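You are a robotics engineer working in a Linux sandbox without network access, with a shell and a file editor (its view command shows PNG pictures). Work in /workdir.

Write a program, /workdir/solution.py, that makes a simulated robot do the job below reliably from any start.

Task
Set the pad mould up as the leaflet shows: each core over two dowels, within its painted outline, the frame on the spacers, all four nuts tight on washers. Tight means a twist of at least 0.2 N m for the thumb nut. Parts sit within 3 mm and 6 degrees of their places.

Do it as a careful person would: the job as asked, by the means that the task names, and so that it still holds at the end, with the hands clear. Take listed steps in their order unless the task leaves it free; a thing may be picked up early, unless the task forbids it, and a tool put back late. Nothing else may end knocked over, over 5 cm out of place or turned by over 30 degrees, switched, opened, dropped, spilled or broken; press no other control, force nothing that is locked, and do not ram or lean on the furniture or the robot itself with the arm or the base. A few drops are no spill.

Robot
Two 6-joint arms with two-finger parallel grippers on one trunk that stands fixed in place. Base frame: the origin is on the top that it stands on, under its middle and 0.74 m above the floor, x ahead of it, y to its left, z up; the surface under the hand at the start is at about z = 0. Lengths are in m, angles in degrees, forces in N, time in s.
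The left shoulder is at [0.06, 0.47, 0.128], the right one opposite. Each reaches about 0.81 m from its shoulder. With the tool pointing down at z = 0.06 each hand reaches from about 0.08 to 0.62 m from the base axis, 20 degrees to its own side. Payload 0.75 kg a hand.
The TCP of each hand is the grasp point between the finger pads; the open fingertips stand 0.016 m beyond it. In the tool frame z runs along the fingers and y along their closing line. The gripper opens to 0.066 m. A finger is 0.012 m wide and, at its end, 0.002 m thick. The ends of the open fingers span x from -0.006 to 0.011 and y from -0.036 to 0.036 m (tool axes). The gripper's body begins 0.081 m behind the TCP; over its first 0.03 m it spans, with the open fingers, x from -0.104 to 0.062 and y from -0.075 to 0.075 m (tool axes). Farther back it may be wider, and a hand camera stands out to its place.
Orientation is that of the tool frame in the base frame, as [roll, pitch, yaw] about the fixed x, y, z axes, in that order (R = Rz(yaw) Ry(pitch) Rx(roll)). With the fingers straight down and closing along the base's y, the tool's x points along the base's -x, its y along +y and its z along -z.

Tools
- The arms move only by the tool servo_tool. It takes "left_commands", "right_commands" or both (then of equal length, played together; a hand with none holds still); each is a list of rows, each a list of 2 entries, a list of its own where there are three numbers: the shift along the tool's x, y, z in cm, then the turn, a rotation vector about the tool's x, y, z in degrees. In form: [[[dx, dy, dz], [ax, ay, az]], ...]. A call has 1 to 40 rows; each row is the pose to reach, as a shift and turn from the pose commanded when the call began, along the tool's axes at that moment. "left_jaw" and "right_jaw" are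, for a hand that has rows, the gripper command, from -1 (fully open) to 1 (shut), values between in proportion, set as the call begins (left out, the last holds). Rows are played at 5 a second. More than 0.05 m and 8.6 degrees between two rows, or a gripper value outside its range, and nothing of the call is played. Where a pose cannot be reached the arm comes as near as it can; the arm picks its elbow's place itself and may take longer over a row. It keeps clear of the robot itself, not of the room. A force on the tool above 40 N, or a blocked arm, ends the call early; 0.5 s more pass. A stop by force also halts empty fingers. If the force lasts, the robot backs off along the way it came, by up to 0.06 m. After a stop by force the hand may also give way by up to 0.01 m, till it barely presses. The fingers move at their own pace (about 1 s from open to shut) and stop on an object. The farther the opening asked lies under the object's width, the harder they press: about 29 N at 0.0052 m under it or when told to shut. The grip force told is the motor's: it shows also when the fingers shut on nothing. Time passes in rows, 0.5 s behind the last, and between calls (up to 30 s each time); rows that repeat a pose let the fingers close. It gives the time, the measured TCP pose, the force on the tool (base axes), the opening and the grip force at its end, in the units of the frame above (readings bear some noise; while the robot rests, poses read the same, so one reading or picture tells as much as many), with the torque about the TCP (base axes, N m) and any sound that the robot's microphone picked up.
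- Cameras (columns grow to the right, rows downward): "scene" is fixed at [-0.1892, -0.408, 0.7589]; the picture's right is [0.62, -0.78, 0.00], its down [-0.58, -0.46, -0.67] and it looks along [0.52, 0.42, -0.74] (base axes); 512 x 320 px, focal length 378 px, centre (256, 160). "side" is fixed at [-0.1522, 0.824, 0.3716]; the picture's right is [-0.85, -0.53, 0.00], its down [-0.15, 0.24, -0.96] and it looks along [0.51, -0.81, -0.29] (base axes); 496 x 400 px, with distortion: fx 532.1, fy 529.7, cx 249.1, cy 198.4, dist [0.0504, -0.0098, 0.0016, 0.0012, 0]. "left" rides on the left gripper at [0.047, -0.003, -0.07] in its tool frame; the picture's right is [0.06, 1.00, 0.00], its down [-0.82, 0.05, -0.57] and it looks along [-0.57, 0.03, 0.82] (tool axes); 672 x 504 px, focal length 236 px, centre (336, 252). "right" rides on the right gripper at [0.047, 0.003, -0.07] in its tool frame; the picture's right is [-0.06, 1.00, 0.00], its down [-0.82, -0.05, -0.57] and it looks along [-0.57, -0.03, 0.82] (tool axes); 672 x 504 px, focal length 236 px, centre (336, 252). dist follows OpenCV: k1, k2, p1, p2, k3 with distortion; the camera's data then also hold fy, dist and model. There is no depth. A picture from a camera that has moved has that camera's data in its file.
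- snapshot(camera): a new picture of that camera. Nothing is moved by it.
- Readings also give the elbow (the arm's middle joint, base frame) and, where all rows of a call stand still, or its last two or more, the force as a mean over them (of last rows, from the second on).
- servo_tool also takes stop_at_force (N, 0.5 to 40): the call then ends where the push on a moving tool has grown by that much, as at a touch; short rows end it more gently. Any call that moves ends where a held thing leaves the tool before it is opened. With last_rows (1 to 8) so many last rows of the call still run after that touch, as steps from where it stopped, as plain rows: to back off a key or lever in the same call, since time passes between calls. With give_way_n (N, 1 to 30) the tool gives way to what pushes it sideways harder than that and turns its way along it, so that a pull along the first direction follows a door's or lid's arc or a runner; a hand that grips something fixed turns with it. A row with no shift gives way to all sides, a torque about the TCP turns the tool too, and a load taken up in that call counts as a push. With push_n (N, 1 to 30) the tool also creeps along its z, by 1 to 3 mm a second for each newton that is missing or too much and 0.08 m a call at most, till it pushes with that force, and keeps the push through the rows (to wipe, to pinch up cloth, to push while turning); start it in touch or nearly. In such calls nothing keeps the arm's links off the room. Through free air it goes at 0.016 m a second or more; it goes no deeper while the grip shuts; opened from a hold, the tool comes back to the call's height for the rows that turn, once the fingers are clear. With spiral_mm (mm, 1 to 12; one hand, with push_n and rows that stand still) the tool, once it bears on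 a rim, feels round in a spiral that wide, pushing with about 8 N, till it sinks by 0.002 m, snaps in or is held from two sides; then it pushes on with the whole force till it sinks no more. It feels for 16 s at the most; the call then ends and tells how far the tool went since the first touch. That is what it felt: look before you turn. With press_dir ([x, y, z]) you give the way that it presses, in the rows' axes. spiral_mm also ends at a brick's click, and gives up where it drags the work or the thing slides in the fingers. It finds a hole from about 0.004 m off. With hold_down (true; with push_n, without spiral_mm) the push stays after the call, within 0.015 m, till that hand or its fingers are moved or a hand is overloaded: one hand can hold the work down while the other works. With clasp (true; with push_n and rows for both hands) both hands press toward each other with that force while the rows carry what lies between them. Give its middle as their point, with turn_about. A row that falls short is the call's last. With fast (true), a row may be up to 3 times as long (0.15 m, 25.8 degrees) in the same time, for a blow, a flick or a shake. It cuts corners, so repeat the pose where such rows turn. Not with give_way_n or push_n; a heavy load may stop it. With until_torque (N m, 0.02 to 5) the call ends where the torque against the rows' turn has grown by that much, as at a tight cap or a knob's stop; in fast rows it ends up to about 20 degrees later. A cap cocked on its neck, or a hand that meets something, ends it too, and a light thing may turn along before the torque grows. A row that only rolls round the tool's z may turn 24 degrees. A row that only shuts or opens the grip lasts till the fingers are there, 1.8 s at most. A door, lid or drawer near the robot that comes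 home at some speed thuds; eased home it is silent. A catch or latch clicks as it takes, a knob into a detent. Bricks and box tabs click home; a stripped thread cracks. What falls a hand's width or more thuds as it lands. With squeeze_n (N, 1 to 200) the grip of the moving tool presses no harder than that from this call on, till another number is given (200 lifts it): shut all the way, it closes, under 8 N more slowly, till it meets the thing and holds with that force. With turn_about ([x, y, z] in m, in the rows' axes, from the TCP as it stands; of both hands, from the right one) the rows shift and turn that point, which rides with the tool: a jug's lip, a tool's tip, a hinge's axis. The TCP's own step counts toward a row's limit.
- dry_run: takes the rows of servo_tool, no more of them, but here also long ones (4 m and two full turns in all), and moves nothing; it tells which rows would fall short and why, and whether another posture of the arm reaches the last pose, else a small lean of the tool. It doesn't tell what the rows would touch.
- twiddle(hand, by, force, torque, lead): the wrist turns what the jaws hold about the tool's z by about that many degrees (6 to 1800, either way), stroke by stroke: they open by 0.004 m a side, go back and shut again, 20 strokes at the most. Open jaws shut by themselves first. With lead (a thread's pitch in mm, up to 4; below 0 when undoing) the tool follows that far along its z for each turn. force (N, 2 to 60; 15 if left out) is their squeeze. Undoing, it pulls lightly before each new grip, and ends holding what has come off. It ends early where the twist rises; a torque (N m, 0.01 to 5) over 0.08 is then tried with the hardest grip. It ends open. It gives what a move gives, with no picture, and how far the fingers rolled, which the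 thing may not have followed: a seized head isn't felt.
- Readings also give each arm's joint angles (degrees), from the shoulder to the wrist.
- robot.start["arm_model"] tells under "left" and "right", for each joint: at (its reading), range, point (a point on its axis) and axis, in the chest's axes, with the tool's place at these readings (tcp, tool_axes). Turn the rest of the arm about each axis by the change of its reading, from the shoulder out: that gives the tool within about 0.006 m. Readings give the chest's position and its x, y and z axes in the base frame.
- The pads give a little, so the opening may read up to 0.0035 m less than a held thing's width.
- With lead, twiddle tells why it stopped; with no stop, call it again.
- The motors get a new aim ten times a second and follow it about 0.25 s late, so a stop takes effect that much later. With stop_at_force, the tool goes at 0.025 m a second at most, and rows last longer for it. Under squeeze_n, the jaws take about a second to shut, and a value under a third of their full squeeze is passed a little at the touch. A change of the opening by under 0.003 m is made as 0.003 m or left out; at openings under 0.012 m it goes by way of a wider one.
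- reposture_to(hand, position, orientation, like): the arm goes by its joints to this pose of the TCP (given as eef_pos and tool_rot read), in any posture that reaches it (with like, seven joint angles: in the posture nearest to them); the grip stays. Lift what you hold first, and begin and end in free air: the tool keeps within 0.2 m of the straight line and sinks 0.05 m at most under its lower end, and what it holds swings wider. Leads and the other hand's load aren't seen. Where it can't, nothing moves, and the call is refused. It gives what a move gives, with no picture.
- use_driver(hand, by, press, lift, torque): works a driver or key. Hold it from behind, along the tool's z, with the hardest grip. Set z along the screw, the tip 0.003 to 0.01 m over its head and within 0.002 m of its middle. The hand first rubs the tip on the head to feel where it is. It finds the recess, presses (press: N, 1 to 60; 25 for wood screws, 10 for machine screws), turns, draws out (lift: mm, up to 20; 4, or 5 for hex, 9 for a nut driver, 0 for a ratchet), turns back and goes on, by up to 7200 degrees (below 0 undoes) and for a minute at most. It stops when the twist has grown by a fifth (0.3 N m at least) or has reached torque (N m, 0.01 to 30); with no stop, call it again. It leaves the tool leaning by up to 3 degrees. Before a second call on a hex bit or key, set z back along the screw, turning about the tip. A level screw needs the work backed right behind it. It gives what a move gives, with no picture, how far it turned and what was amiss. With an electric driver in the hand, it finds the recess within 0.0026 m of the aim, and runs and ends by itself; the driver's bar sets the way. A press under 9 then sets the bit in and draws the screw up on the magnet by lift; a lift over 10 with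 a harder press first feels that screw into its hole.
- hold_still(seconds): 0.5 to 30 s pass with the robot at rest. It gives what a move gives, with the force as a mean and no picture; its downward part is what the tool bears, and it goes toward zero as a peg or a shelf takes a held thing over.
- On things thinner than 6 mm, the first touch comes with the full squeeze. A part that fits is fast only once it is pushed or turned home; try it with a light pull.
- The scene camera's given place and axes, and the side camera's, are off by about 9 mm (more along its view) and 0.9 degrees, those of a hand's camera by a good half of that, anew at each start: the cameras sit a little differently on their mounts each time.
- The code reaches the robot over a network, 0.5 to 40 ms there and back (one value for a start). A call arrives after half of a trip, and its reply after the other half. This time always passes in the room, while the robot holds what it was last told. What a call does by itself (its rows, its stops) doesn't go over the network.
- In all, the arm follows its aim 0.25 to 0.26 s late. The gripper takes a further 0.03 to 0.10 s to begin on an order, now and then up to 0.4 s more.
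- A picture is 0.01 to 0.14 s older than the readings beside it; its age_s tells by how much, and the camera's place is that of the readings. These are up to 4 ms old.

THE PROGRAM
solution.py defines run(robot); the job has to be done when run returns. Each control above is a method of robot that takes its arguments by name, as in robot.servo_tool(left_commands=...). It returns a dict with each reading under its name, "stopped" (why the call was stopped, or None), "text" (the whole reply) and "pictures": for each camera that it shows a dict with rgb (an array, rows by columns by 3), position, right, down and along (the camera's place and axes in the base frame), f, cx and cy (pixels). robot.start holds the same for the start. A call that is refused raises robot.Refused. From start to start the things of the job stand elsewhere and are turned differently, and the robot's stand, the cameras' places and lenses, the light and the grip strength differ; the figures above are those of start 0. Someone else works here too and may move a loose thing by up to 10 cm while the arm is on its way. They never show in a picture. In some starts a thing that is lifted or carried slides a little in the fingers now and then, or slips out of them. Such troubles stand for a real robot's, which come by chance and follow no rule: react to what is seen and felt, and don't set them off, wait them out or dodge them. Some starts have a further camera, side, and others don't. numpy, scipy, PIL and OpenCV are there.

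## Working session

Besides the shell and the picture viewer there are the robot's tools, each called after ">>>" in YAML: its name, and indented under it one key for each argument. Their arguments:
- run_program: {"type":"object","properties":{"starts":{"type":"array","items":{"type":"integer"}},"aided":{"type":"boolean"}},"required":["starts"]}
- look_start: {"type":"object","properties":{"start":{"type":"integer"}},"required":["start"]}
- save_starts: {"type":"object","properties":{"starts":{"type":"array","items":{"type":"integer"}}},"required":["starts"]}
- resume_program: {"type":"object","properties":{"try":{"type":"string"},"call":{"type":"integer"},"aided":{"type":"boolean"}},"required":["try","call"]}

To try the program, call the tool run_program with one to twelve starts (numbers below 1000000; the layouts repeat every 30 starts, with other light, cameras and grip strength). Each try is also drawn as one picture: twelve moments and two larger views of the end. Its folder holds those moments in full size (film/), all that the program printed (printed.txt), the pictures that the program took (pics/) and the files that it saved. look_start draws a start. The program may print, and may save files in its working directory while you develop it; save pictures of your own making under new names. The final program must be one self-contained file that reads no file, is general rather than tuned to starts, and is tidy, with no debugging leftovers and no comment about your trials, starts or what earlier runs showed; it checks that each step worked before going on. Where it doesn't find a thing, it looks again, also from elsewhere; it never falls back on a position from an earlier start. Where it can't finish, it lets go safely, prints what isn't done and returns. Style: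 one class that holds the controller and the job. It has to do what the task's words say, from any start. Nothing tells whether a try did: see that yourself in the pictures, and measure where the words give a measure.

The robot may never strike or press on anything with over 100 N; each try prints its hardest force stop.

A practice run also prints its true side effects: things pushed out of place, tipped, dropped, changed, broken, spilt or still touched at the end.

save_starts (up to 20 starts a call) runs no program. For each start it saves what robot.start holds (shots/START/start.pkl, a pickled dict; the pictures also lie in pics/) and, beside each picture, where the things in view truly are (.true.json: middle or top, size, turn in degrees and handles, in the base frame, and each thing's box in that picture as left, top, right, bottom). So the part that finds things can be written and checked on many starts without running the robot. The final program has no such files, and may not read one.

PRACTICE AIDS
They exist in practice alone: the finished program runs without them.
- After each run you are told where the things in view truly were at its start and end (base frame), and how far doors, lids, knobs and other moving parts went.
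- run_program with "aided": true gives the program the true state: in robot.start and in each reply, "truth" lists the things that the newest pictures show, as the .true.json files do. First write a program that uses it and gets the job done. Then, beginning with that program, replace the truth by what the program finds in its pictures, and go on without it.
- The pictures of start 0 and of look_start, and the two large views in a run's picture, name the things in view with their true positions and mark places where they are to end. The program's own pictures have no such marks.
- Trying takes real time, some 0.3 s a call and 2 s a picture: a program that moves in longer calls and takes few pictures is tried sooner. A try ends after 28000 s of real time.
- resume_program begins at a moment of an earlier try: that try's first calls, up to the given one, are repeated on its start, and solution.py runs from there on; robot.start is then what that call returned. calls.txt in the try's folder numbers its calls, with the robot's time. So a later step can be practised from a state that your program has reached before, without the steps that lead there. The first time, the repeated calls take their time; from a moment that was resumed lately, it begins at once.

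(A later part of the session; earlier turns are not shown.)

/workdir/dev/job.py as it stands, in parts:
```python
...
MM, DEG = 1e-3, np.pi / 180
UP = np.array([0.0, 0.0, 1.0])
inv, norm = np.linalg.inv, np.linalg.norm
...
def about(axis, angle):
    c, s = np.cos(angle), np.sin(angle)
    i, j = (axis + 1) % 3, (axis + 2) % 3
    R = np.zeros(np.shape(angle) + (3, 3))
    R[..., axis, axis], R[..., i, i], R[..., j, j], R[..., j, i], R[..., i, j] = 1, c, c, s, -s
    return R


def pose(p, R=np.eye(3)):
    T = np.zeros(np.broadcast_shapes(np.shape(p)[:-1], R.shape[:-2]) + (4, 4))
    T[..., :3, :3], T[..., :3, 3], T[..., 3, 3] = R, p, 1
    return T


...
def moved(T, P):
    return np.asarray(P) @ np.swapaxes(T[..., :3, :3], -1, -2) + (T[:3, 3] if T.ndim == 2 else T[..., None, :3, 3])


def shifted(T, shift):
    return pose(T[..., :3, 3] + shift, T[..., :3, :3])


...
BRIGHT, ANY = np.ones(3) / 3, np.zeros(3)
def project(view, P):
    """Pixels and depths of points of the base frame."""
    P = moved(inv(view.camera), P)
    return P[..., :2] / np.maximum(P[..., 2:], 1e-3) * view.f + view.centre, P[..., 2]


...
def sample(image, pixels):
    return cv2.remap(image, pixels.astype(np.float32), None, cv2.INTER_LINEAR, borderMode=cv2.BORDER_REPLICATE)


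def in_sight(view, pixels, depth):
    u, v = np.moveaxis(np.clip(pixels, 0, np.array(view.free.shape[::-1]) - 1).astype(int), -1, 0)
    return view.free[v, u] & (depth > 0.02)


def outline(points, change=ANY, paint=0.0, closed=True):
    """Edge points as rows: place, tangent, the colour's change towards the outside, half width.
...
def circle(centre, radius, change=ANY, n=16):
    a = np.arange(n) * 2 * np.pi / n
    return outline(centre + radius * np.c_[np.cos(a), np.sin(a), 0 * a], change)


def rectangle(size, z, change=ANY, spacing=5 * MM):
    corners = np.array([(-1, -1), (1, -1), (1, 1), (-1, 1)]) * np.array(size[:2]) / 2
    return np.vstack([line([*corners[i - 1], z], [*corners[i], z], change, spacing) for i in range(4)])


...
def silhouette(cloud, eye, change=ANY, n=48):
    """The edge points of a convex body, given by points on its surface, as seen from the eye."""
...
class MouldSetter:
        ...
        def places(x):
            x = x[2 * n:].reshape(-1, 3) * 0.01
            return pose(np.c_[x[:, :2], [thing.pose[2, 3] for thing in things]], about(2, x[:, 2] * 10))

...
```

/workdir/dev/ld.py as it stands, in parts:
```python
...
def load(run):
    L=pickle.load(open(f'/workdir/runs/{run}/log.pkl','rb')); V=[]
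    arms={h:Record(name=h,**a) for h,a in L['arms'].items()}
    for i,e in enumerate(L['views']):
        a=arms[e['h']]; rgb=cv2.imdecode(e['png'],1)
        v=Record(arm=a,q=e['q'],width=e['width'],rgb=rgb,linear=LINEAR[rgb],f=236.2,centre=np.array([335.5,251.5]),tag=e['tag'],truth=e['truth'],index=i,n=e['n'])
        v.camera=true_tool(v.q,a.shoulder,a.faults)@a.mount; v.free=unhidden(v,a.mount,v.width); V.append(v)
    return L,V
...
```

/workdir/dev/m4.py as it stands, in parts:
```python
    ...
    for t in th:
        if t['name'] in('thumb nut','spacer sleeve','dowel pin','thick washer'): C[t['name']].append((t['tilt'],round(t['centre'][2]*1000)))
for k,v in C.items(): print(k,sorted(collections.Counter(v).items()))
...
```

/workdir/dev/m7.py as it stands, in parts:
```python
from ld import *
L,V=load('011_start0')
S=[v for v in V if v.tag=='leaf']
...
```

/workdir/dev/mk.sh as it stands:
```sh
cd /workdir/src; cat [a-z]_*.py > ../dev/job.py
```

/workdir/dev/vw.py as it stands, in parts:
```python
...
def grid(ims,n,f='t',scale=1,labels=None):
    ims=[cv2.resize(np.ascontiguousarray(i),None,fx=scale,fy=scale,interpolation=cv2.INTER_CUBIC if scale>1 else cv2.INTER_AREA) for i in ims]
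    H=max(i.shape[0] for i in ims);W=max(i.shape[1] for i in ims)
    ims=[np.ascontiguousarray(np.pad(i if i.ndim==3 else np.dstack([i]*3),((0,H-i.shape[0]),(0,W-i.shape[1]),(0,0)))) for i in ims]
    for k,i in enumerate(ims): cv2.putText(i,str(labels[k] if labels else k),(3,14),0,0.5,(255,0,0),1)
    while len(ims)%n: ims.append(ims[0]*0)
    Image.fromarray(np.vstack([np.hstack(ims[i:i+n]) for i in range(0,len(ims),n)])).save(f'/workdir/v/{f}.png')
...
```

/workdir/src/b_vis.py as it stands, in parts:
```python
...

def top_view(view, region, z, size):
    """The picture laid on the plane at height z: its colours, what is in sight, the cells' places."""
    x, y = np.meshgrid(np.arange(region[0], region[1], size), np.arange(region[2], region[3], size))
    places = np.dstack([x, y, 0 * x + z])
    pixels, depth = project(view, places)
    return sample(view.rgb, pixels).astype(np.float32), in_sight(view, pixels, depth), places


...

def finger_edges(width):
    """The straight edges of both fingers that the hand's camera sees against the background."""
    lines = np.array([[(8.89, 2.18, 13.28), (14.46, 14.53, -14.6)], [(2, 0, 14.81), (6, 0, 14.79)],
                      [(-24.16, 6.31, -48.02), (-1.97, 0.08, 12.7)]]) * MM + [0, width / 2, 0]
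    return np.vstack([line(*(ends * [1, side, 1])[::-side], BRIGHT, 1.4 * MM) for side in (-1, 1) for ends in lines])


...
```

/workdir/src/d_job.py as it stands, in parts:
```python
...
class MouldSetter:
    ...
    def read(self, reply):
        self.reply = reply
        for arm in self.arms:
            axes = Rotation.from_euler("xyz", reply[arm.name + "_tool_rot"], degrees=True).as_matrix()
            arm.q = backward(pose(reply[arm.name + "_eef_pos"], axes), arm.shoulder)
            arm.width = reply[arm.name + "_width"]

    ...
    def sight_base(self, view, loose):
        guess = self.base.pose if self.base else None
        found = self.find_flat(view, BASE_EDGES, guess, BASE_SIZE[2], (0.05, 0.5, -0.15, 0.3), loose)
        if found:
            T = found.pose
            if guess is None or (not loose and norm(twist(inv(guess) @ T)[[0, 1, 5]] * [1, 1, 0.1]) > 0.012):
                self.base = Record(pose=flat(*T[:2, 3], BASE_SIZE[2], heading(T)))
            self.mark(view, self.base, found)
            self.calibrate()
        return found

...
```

View /workdir/v/t.png

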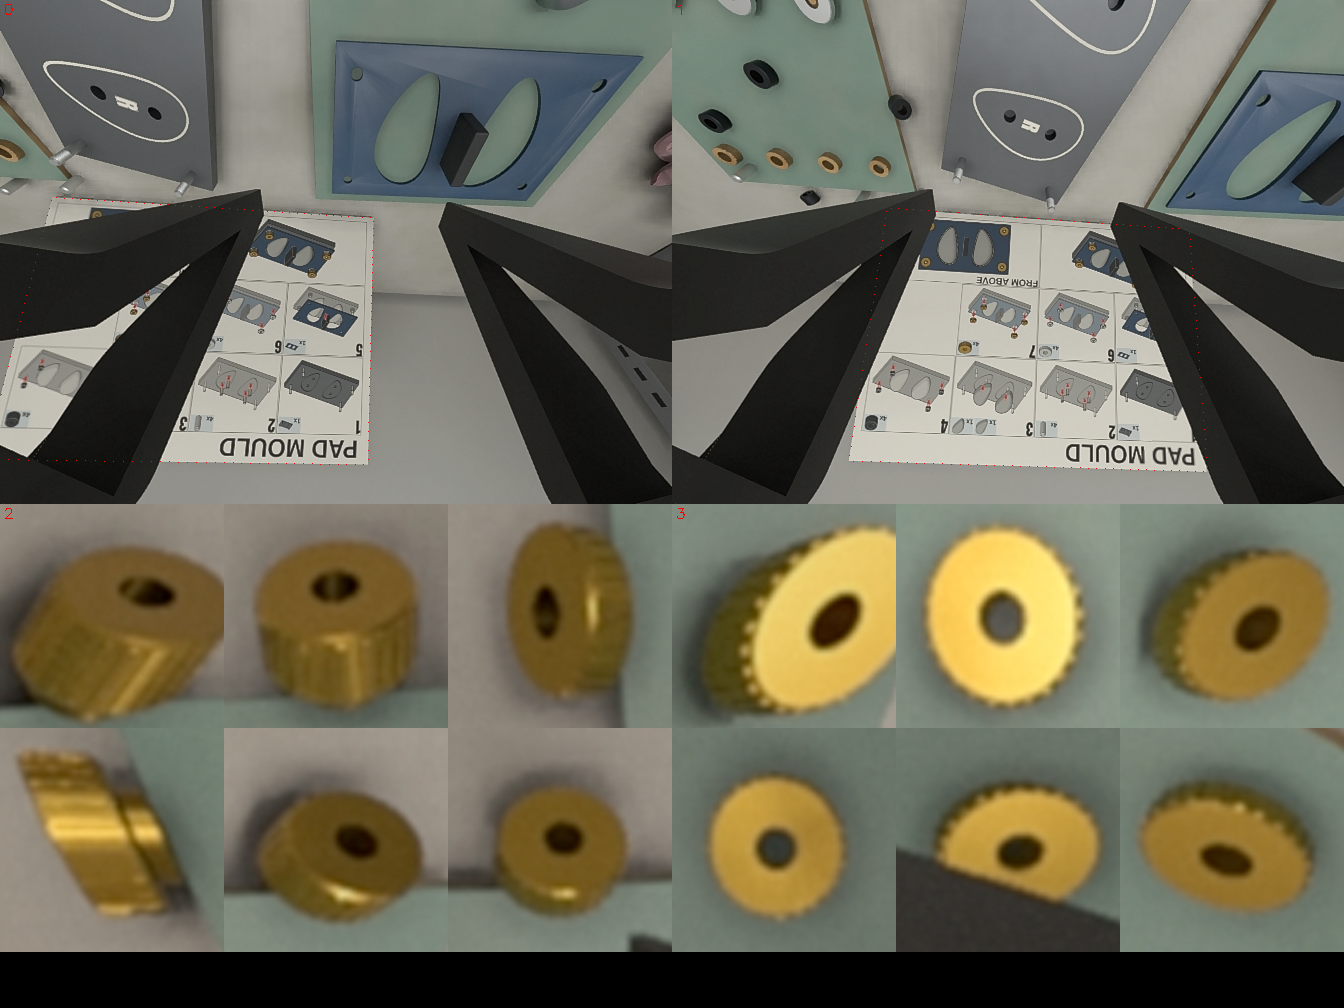

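```bash
cd /workdir/dev; cat > m8.py <<'E'
from ld import *
def ring(r,z,n=32): return circle(np.array([0,0,z]),r,n=n)[:,:3]
def edges(profile,bore,eye):
    cloud=np.vstack([ring(r,z) for r,z in profile]); E=[silhouette(cloud,eye,n=40)]
    r,z=profile[-1]; rim=circle(np.array([0,0,z]),r,n=24); E.append(rim[rim[:,:2]@eye[:2]>r*r])
    if bore: E.append(circle(np.array([0,0,z]),bore,n=12))
    return np.vstack(E)
L,V=load('011_start0'); P=[v for v in V if v.tag=='parts']
def study(name,c,mk,ps):
    c=np.array(c); vs=[v for v in P if in_sight(v,*project(v,c)) and (np.abs(project(v,c)[0]-[336,252])<[300,225]).all() and project(v,c)[1]<.24]
    out=[]
    for p in ps:
        pr,b=mk(*np.array(p)*MM); sh=lambda e:edges(pr,b,e)
        T=fit(vs,sh,pose(c),[.005,.005,1e-5,1e-5,1e-5,1e-5],(6,4,3)).pose
        out.append((np.mean([fit([v],sh,T,[.001,.001,1e-5,1e-5,1e-5,1e-5],(3,2)).score for v in vs]),p,T))
    out.sort(key=lambda o:-o[0]); print(name,len(vs),[(round(s,3),p) for s,p,T in out[:4]],out[0][2][:3,3]*1000)
import itertools as it
study('ring',[.455,-.153,.008],lambda r,h,b:([(r,0),(r,h)],b),list(it.product((9,9.5,10,10.5),(6,8,10),(5,5.5,6))))
study('nut',[.259,-.098,.008],lambda r,h,b:([(.0075,0),(r,h),(r,.014)],b),list(it.product((12,12.5,13),(3,4,5),(3.4,3.7,4,4.3))))
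study('spacer',[.372,-.17,.008],lambda r,b:([(r,0),(r,.012)],b),list(it.product((8,8.25,8.5,8.75),(4,4.25,4.5,4.75))))
study('washer',[.323,-.153,.015],lambda r,b:([(r,0),(r,.006)],b),list(it.product((11.25,11.5,11.75),(3.5,4,4.25,4.5,4.75))))
E
python m8.py
```

```text
ring 6 [(np.float64(0.718), (10, 10, 5.5)), (np.float64(0.682), (10, 10, 5)), (np.float64(0.649), (9.5, 10, 5.5)), (np.float64(0.611), (10, 10, 6))] [ 454.08 -154.04    8.  ]
nut 6 [(np.float64(0.671), (12.5, 3, 4.3)), (np.float64(0.661), (12.5, 3, 4)), (np.float64(0.638), (12.5, 4, 4.3)), (np.float64(0.63), (12.5, 4, 4))] [260.41 -97.69   8.  ]
spacer 6 [(np.float64(0.705), (8.75, 4.5)), (np.float64(0.688), (8.75, 4.25)), (np.float64(0.666), (8.75, 4.75)), (np.float64(0.64), (8.75, 4))] [ 372.63 -169.85    8.  ]
washer 7 [(np.float64(0.716), (11.75, 4.25)), (np.float64(0.712), (11.75, 4.5)), (np.float64(0.643), (11.75, 4)), (np.float64(0.638), (11.75, 4.75))] [ 323.12 -152.11   15.  ]
```

```bash
cd /workdir/src; cat > c_things.py <<'E'


# ---------------------------------------------------------------------------------- the things

def smooth_loop(points, n=96):
    loop = np.fft.irfft(np.fft.rfft(points, axis=0), n, axis=0) * n / len(points) * MM
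    return np.c_[loop, np.zeros(n)]


def mirrored(loop):
    return loop[::-1] * [-1, 1, 1]


def widened(loop, margin):
    return loop + margin * np.cross(outline(loop)[:, 3:6], UP)


def solid(size, at=(0, 0, 0), round=False):
    """A box or an upright cylinder, given in mm by its size and the middle of its bottom."""
    return Record(pose=pose((np.array(at) + UP * size[2] / 2) * MM), half=np.array(size) * MM / 2, round=round)


def plate(name, size, edges, solids=()):
    """A flat kind of thing. Its origin is the middle of its top face."""
    return Record(name=name, size=np.array(size) * MM, flat_edges=np.vstack(edges), edges=lambda eye: np.vstack(edges),
                  solids=[solid(size, (0, 0, -size[2])), *solids])


def turned(name, profile, bore, hold, tipping):
    """A round kind of part, from radii and heights in mm. Its origin is its middle, z its axis.

    hold lists the heights at which it may be pinched. It rights itself from a lean below tipping.
    """
    radius, height = np.max(profile, 0) * [1, 2]
    rims = [circle(UP * z * MM, r * MM, n=32) for r, z in profile]
    cloud = np.vstack(rims)[:, :3]

    def edges(eye):
        found = [silhouette(cloud, eye, n=40)]
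        for rim in (rims[0][::2], rims[-1][::2]):
            if (eye[2] - rim[0, 2]) * np.sign(rim[0, 2]) > 0.3 * norm(eye):
                found.append(rim[((eye - 2 * rim[:, :3])[:, :2] * rim[:, :2]).sum(1) > 0])
                found += [circle(UP * rim[0, 2], bore * MM, n=12)] if bore else []
        return np.vstack(found)

    return Record(name=name, round=True, radius=radius * MM, height=height * MM, width=2 * radius * MM, cloud=cloud,
                  edges=edges, holds=np.outer(hold, UP) * MM, tipping=tipping * DEG, reversible=profile[0][0] == profile[-1][0],
                  solids=[solid((2 * radius, 2 * radius, height), (0, 0, -height / 2), True)])


def core(name, side):
    """A pad core. Its origin lies in its bottom face, between its holes."""
    foot, crown = widened(PAINTED, -1.6 * MM) - CORE_PLACE, np.array([-0.9, 11, 0]) * MM
    cloud = np.vstack([crown + (foot - crown) * scale + UP * z * MM for z, scale in (
        (0, 1), (18, 1), (23, 0.967), (27, 0.89), (30, 0.8), (33, 0.665), (35, 0.35), (36, 0.1))]) * [side, 1, 1]
    return Record(name=name, round=False, width=51 * MM, cloud=cloud, flat_edges=outline(foot if side > 0 else mirrored(foot)),
                  edges=lambda eye: silhouette(cloud, eye, n=80), holds=np.array([(-0.6 * side, 11, 12)]) * MM,
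                  solids=[solid((52, 52, 33), (0, y, 0), True) for y in (22, 2)]
                  + [solid((42, 42, 30), (1.5 * side, -17, 0), True), solid((26, 26, 26), (5 * side, -37, 0), True)])


PAINTED = smooth_loop([
    (-40.87, 51.59), (-51.47, 49.23), (-60.55, 43.46), (-67.71, 35.41), (-72.59, 25.85), (-75.11, 15.46),
    (-75.42, 4.79), (-73.87, -5.65), (-70.77, -15.81), (-66.44, -25.45), (-61.08, -34.43), (-54.75, -42.61),
    (-46.31, -49.89), (-37.21, -50.58), (-31.47, -42.2), (-28.58, -32.06), (-26.39, -21.92), (-24.43, -11.4),
    (-22.73, -0.97), (-21.38, 9.61), (-20.7, 20.09), (-21.22, 30.64), (-24.04, 40.77), (-30.74, 48.72)])
WINDOW = widened(PAINTED, 2 * MM)
CORE_PLACE = np.array([-47.5, 0.2, 0]) * MM
HOLES = np.array([(-47, 24, 0), (-45, -18, 0), (47, 24, 0), (45, -18, 0)]) * MM
STUDS = np.array([(-102, -50, 0), (102, 50, 0), (102, -50, 0), (-102, 50, 0)]) * MM
STUD_HEIGHT = 35 * MM
PEGS, CUPS = (np.array([(x, y, 0) for y in (-81, -27, 27, 81)]) * MM for x in (-32, 100))
GREEN = np.array([0.8, -0.8, 0])

BASE = plate("mould base", (240, 140, 22),
             [outline(loop + UP * 0.6 * MM, BRIGHT, 0.8 * MM) for loop in (PAINTED, mirrored(PAINTED))]
             + [rectangle((0.24, 0.14), 0)] + [circle(hole, 5.5 * MM, BRIGHT) for hole in HOLES],
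             [solid((8, 8, STUD_HEIGHT / MM), stud / MM, True) for stud in STUDS])
FRAME = plate("clamp frame", (240, 140, 6),
              [outline(WINDOW), outline(mirrored(WINDOW)), rectangle((0.24, 0.14), 0)] + [circle(stud, 4.8 * MM) for stud in STUDS],
              [solid((12, 50, 41))])
RACK = plate("board of small parts", (270, 220, 8),
             [rectangle((0.27, 0.22), 0, GREEN)] + [circle(cup + UP * 10 * MM, 10 * MM, -GREEN) for cup in CUPS],
             [solid((20, 20, 10), cup / MM, True) for cup in CUPS] + [solid((14, 14, 7), peg / MM, True) for peg in PEGS])
BOARD = plate("board of large parts", (270, 280, 8), [rectangle((0.27, 0.28), 0, GREEN)])
LEAFLET = plate("leaflet", (300, 420, 60), [rectangle((0.3, 0.42), 0, ANY, 0.01)])
CORES = core("left pad core", 1), core("right pad core", -1)
DOWEL = turned("dowel", [(4, -13.5), (5, -12.5), (5, 12.5), (4, 13.5)], 0, [8.5], 3)
SPACER = turned("spacer", [(8.6, -6), (8.6, 6)], 4.4, [1.5], 25)
WASHER = turned("washer", [(11.6, -3), (11.6, 3)], 4.4, [1], 40)
NUT = turned("thumb nut", [(7.5, -7), (12.5, -3), (12.5, 7)], 4.2, [2], 20)
E
python - <<'E'
import re
s=open('/workdir/src/d_job.py').read()
s=s.replace('BASE_EDGES','BASE.flat_edges').replace('BASE_SIZE','BASE.size')
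open('/workdir/src/d_job.py','w').write(s)
E
cd ../dev; sh mk.sh; cat > p1.py <<'E'
from ld import *
def standing_out(view):
    image=cv2.GaussianBlur(view.rgb,(0,0),1.0); ground=cv2.medianBlur(view.rgb,61)
    d=norm(image.astype(np.float32)-ground,axis=2)/(ground.mean(2)+40)
    return np.clip(d/0.2-0.15,0,1).astype(np.float32)
ims=[]
for run in('011_start0','011_start15'):
    L,V=load(run); P=[v for v in V if v.tag=='parts']
    for v in P: v.out=standing_out(v)
    x,y=np.meshgrid(np.arange(.1,.56,.001),np.arange(-.42,.05,.001)); M=[]
    for z in(.007,.014,.021,.028,.035):
        a=0;w=.5
        for v in P:
            X=np.dstack([x,y,0*x+z]); p,d=project(v,X); k=in_sight(v,p,d)*(norm(X-v.camera[:3,3],axis=2)<.33)
            a=a+k*sample(v.out,p); w=w+k
        M.append(cv2.GaussianBlur(a/w,(0,0),2.5))
    ims+=[(np.max(M,0)*255).astype(np.uint8),(np.dstack([M[0],M[3],M[4]])*255).astype(np.uint8)]
    ims.append((P[3].out*255).astype(np.uint8)[:470,100:560])
grid(ims,3)
E
python p1.py
```

```text
(no output)
```

View /workdir/v/t.png

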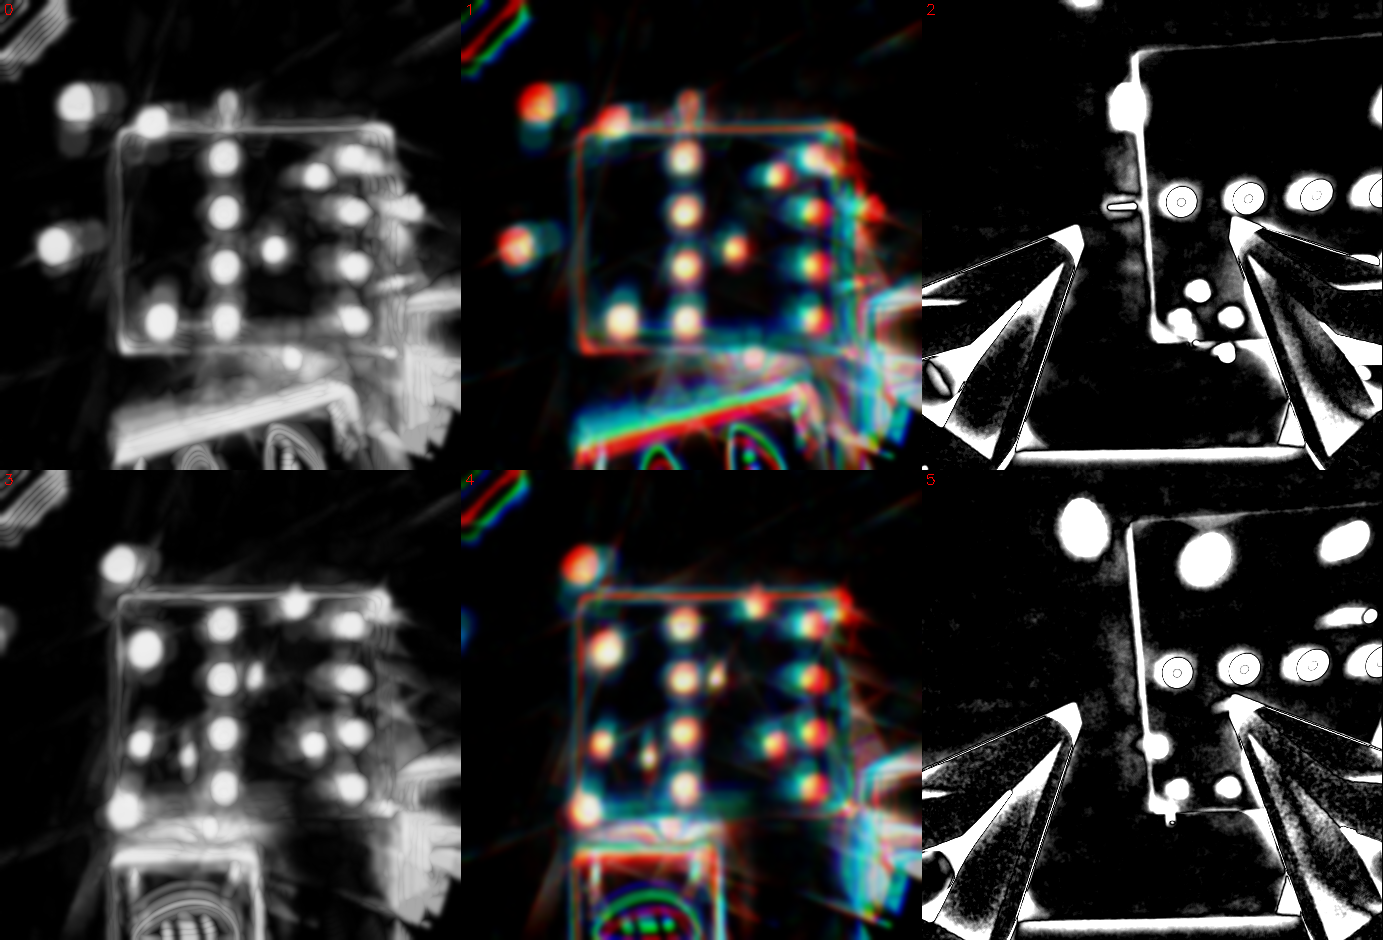

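```bash
cd /workdir/src; python - <<'E'
s=open('b_vis.py').read()
a=s.index('def top_view'); b=s.index('def finger_edges')
new='''class EdgeMap:
    """The level edges on which several views agree, height by height, over a region of the table."""

    def __init__(self, views, region, margin, size, blur):
        self.views, self.size, self.blur, self.rim, self.levels = views, size, blur, int(margin / size) + 2, {}
        x, y = (np.arange(low - self.rim * size, high + self.rim * size, size) for low, high in (region[:2], region[2:]))
        self.grid = np.dstack([*np.meshgrid(x, y), np.zeros((len(y), len(x)))])
        self.places = self.grid[self.rim:-self.rim, self.rim:-self.rim]

    def level(self, z):
        """Complex numbers: their size is an edge's strength, their angle twice its direction."""
        if z not in self.levels:
            total, count = 0, 0.7
            for view in self.views:
                pixels, depth = project(view, self.grid + UP * z)
                steep = norm(self.grid[..., :2] - view.camera[:2, 3], axis=2) < 1.6 * (view.camera[2, 3] - z)
                seen = in_sight(view, pixels, depth) & steep
                image = sample(cv2.GaussianBlur(view.rgb, (0, 0), 0.5 * self.size / MM), pixels).astype(np.float32)
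                slope = cv2.Sobel(image, -1, 0, 1) - 1j * cv2.Sobel(image, -1, 1, 0)
                field = (slope ** 2).mean(2) + 1e-6
                total = total + field / np.abs(field) * np.clip(np.abs(field) ** 0.5 / 32 - 0.25, 0, 1) * seen
                count = count + seen
            field = total / count
            self.levels[z] = [cv2.GaussianBlur(part.astype(np.float32), (0, 0), self.blur) for part in (field.real, field.imag)]
        return self.levels[z]

    def match(self, edges, T):
        """How well a shape at pose T matches when it is shifted to each of the places."""
        points, tangents = moved(T, edges[:, :3]), edges[:, 3:6] @ T[:3, :3].T
        rows, columns = self.places.shape[:2]
        total = np.zeros((rows, columns), np.float32)
        for point, way in zip(points, (tangents[:, 0] + 1j * tangents[:, 1]) ** 2):
            u, v = np.round(point[:2] / self.size).astype(int) + self.rim
            for field, weight in zip(self.level(round(point[2] / (3 * MM)) * 3 * MM), (way.real, way.imag)):
                total += field[v:v + rows, u:u + columns] * float(weight)
        return total / len(edges)

    def search(self, shape, poses, count, apart, allowed=lambda T, places: 1):
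        """The likeliest places for a shape that lies as one of the poses does, best first."""
        found = []
        for T in poses:
            edges = shape(moved(inv(T), UP * 10))
            score = self.match(edges[::max(1, len(edges) // 60)], T) * allowed(T, self.places)
            for _ in range(count // 2):
                _, best, _, (u, v) = cv2.minMaxLoc(score)
                found.append((best, shifted(T, self.places[v, u])))
                score = cv2.circle(score, (u, v), int(apart / self.size), 0, -1)
        corners, chosen = edges[::max(1, len(edges) // 8), :3], []
        for best, T in sorted(found, key=lambda item: -item[0]):
            if len(chosen) < count and best > 0 and all(
                    norm(moved(T, corners) - moved(other, corners), axis=1).max() > apart for other in chosen):
                chosen.append(T)
        return chosen


'''
s=s[:a]+new+s[b:]
open('b_vis.py','w').write(s)
E
cd ../dev; sh mk.sh; cat > p2.py <<'E'
from ld import *
ims=[]
for run in('011_start0','011_start15'):
    L,V=load(run); P=[v for v in V if v.tag=='parts']; t=time.time()
    M=EdgeMap(P,(.12,.54,-.4,.03),.02,MM,.6)
    out=[]
    for kind,leans in((DOWEL,(0,)),(DOWEL,(90,)),(SPACER,(0,38,90))):
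        best=0
        for sup in(0,.008):
            for lean in np.array(leans)*DEG:
                for yaw in np.arange(0,360 if 0<lean<1.5 else 180 if lean else 1,20)*DEG:
                    T=pose(UP*(sup+kind.radius*np.sin(lean)+kind.height/2*np.cos(lean)),about(2,yaw)@about(1,lean))
                    best=np.maximum(best,M.match(kind.edges(moved(inv(T),UP*10)),T))
        ims.append(np.clip(best*350,0,255).astype(np.uint8)); print(time.time()-t,len(M.levels))
        if kind is DOWEL:
            ims[-1]=np.dstack([ims[-1]]*3)
            for th in L['truth']:
                if th['name']=='dowel pin': cv2.circle(ims[-1],(int(th['centre'][0]*1000-120),int(th['centre'][1]*1000+400)),12,(255,0,0))
grid(ims,3)
E
python p2.py
```

```text
0.6480939388275146 2
2.2048654556274414 7
3.1520957946777344 9
0.6020879745483398 2
2.202564239501953 7
3.2052934169769287 9
```

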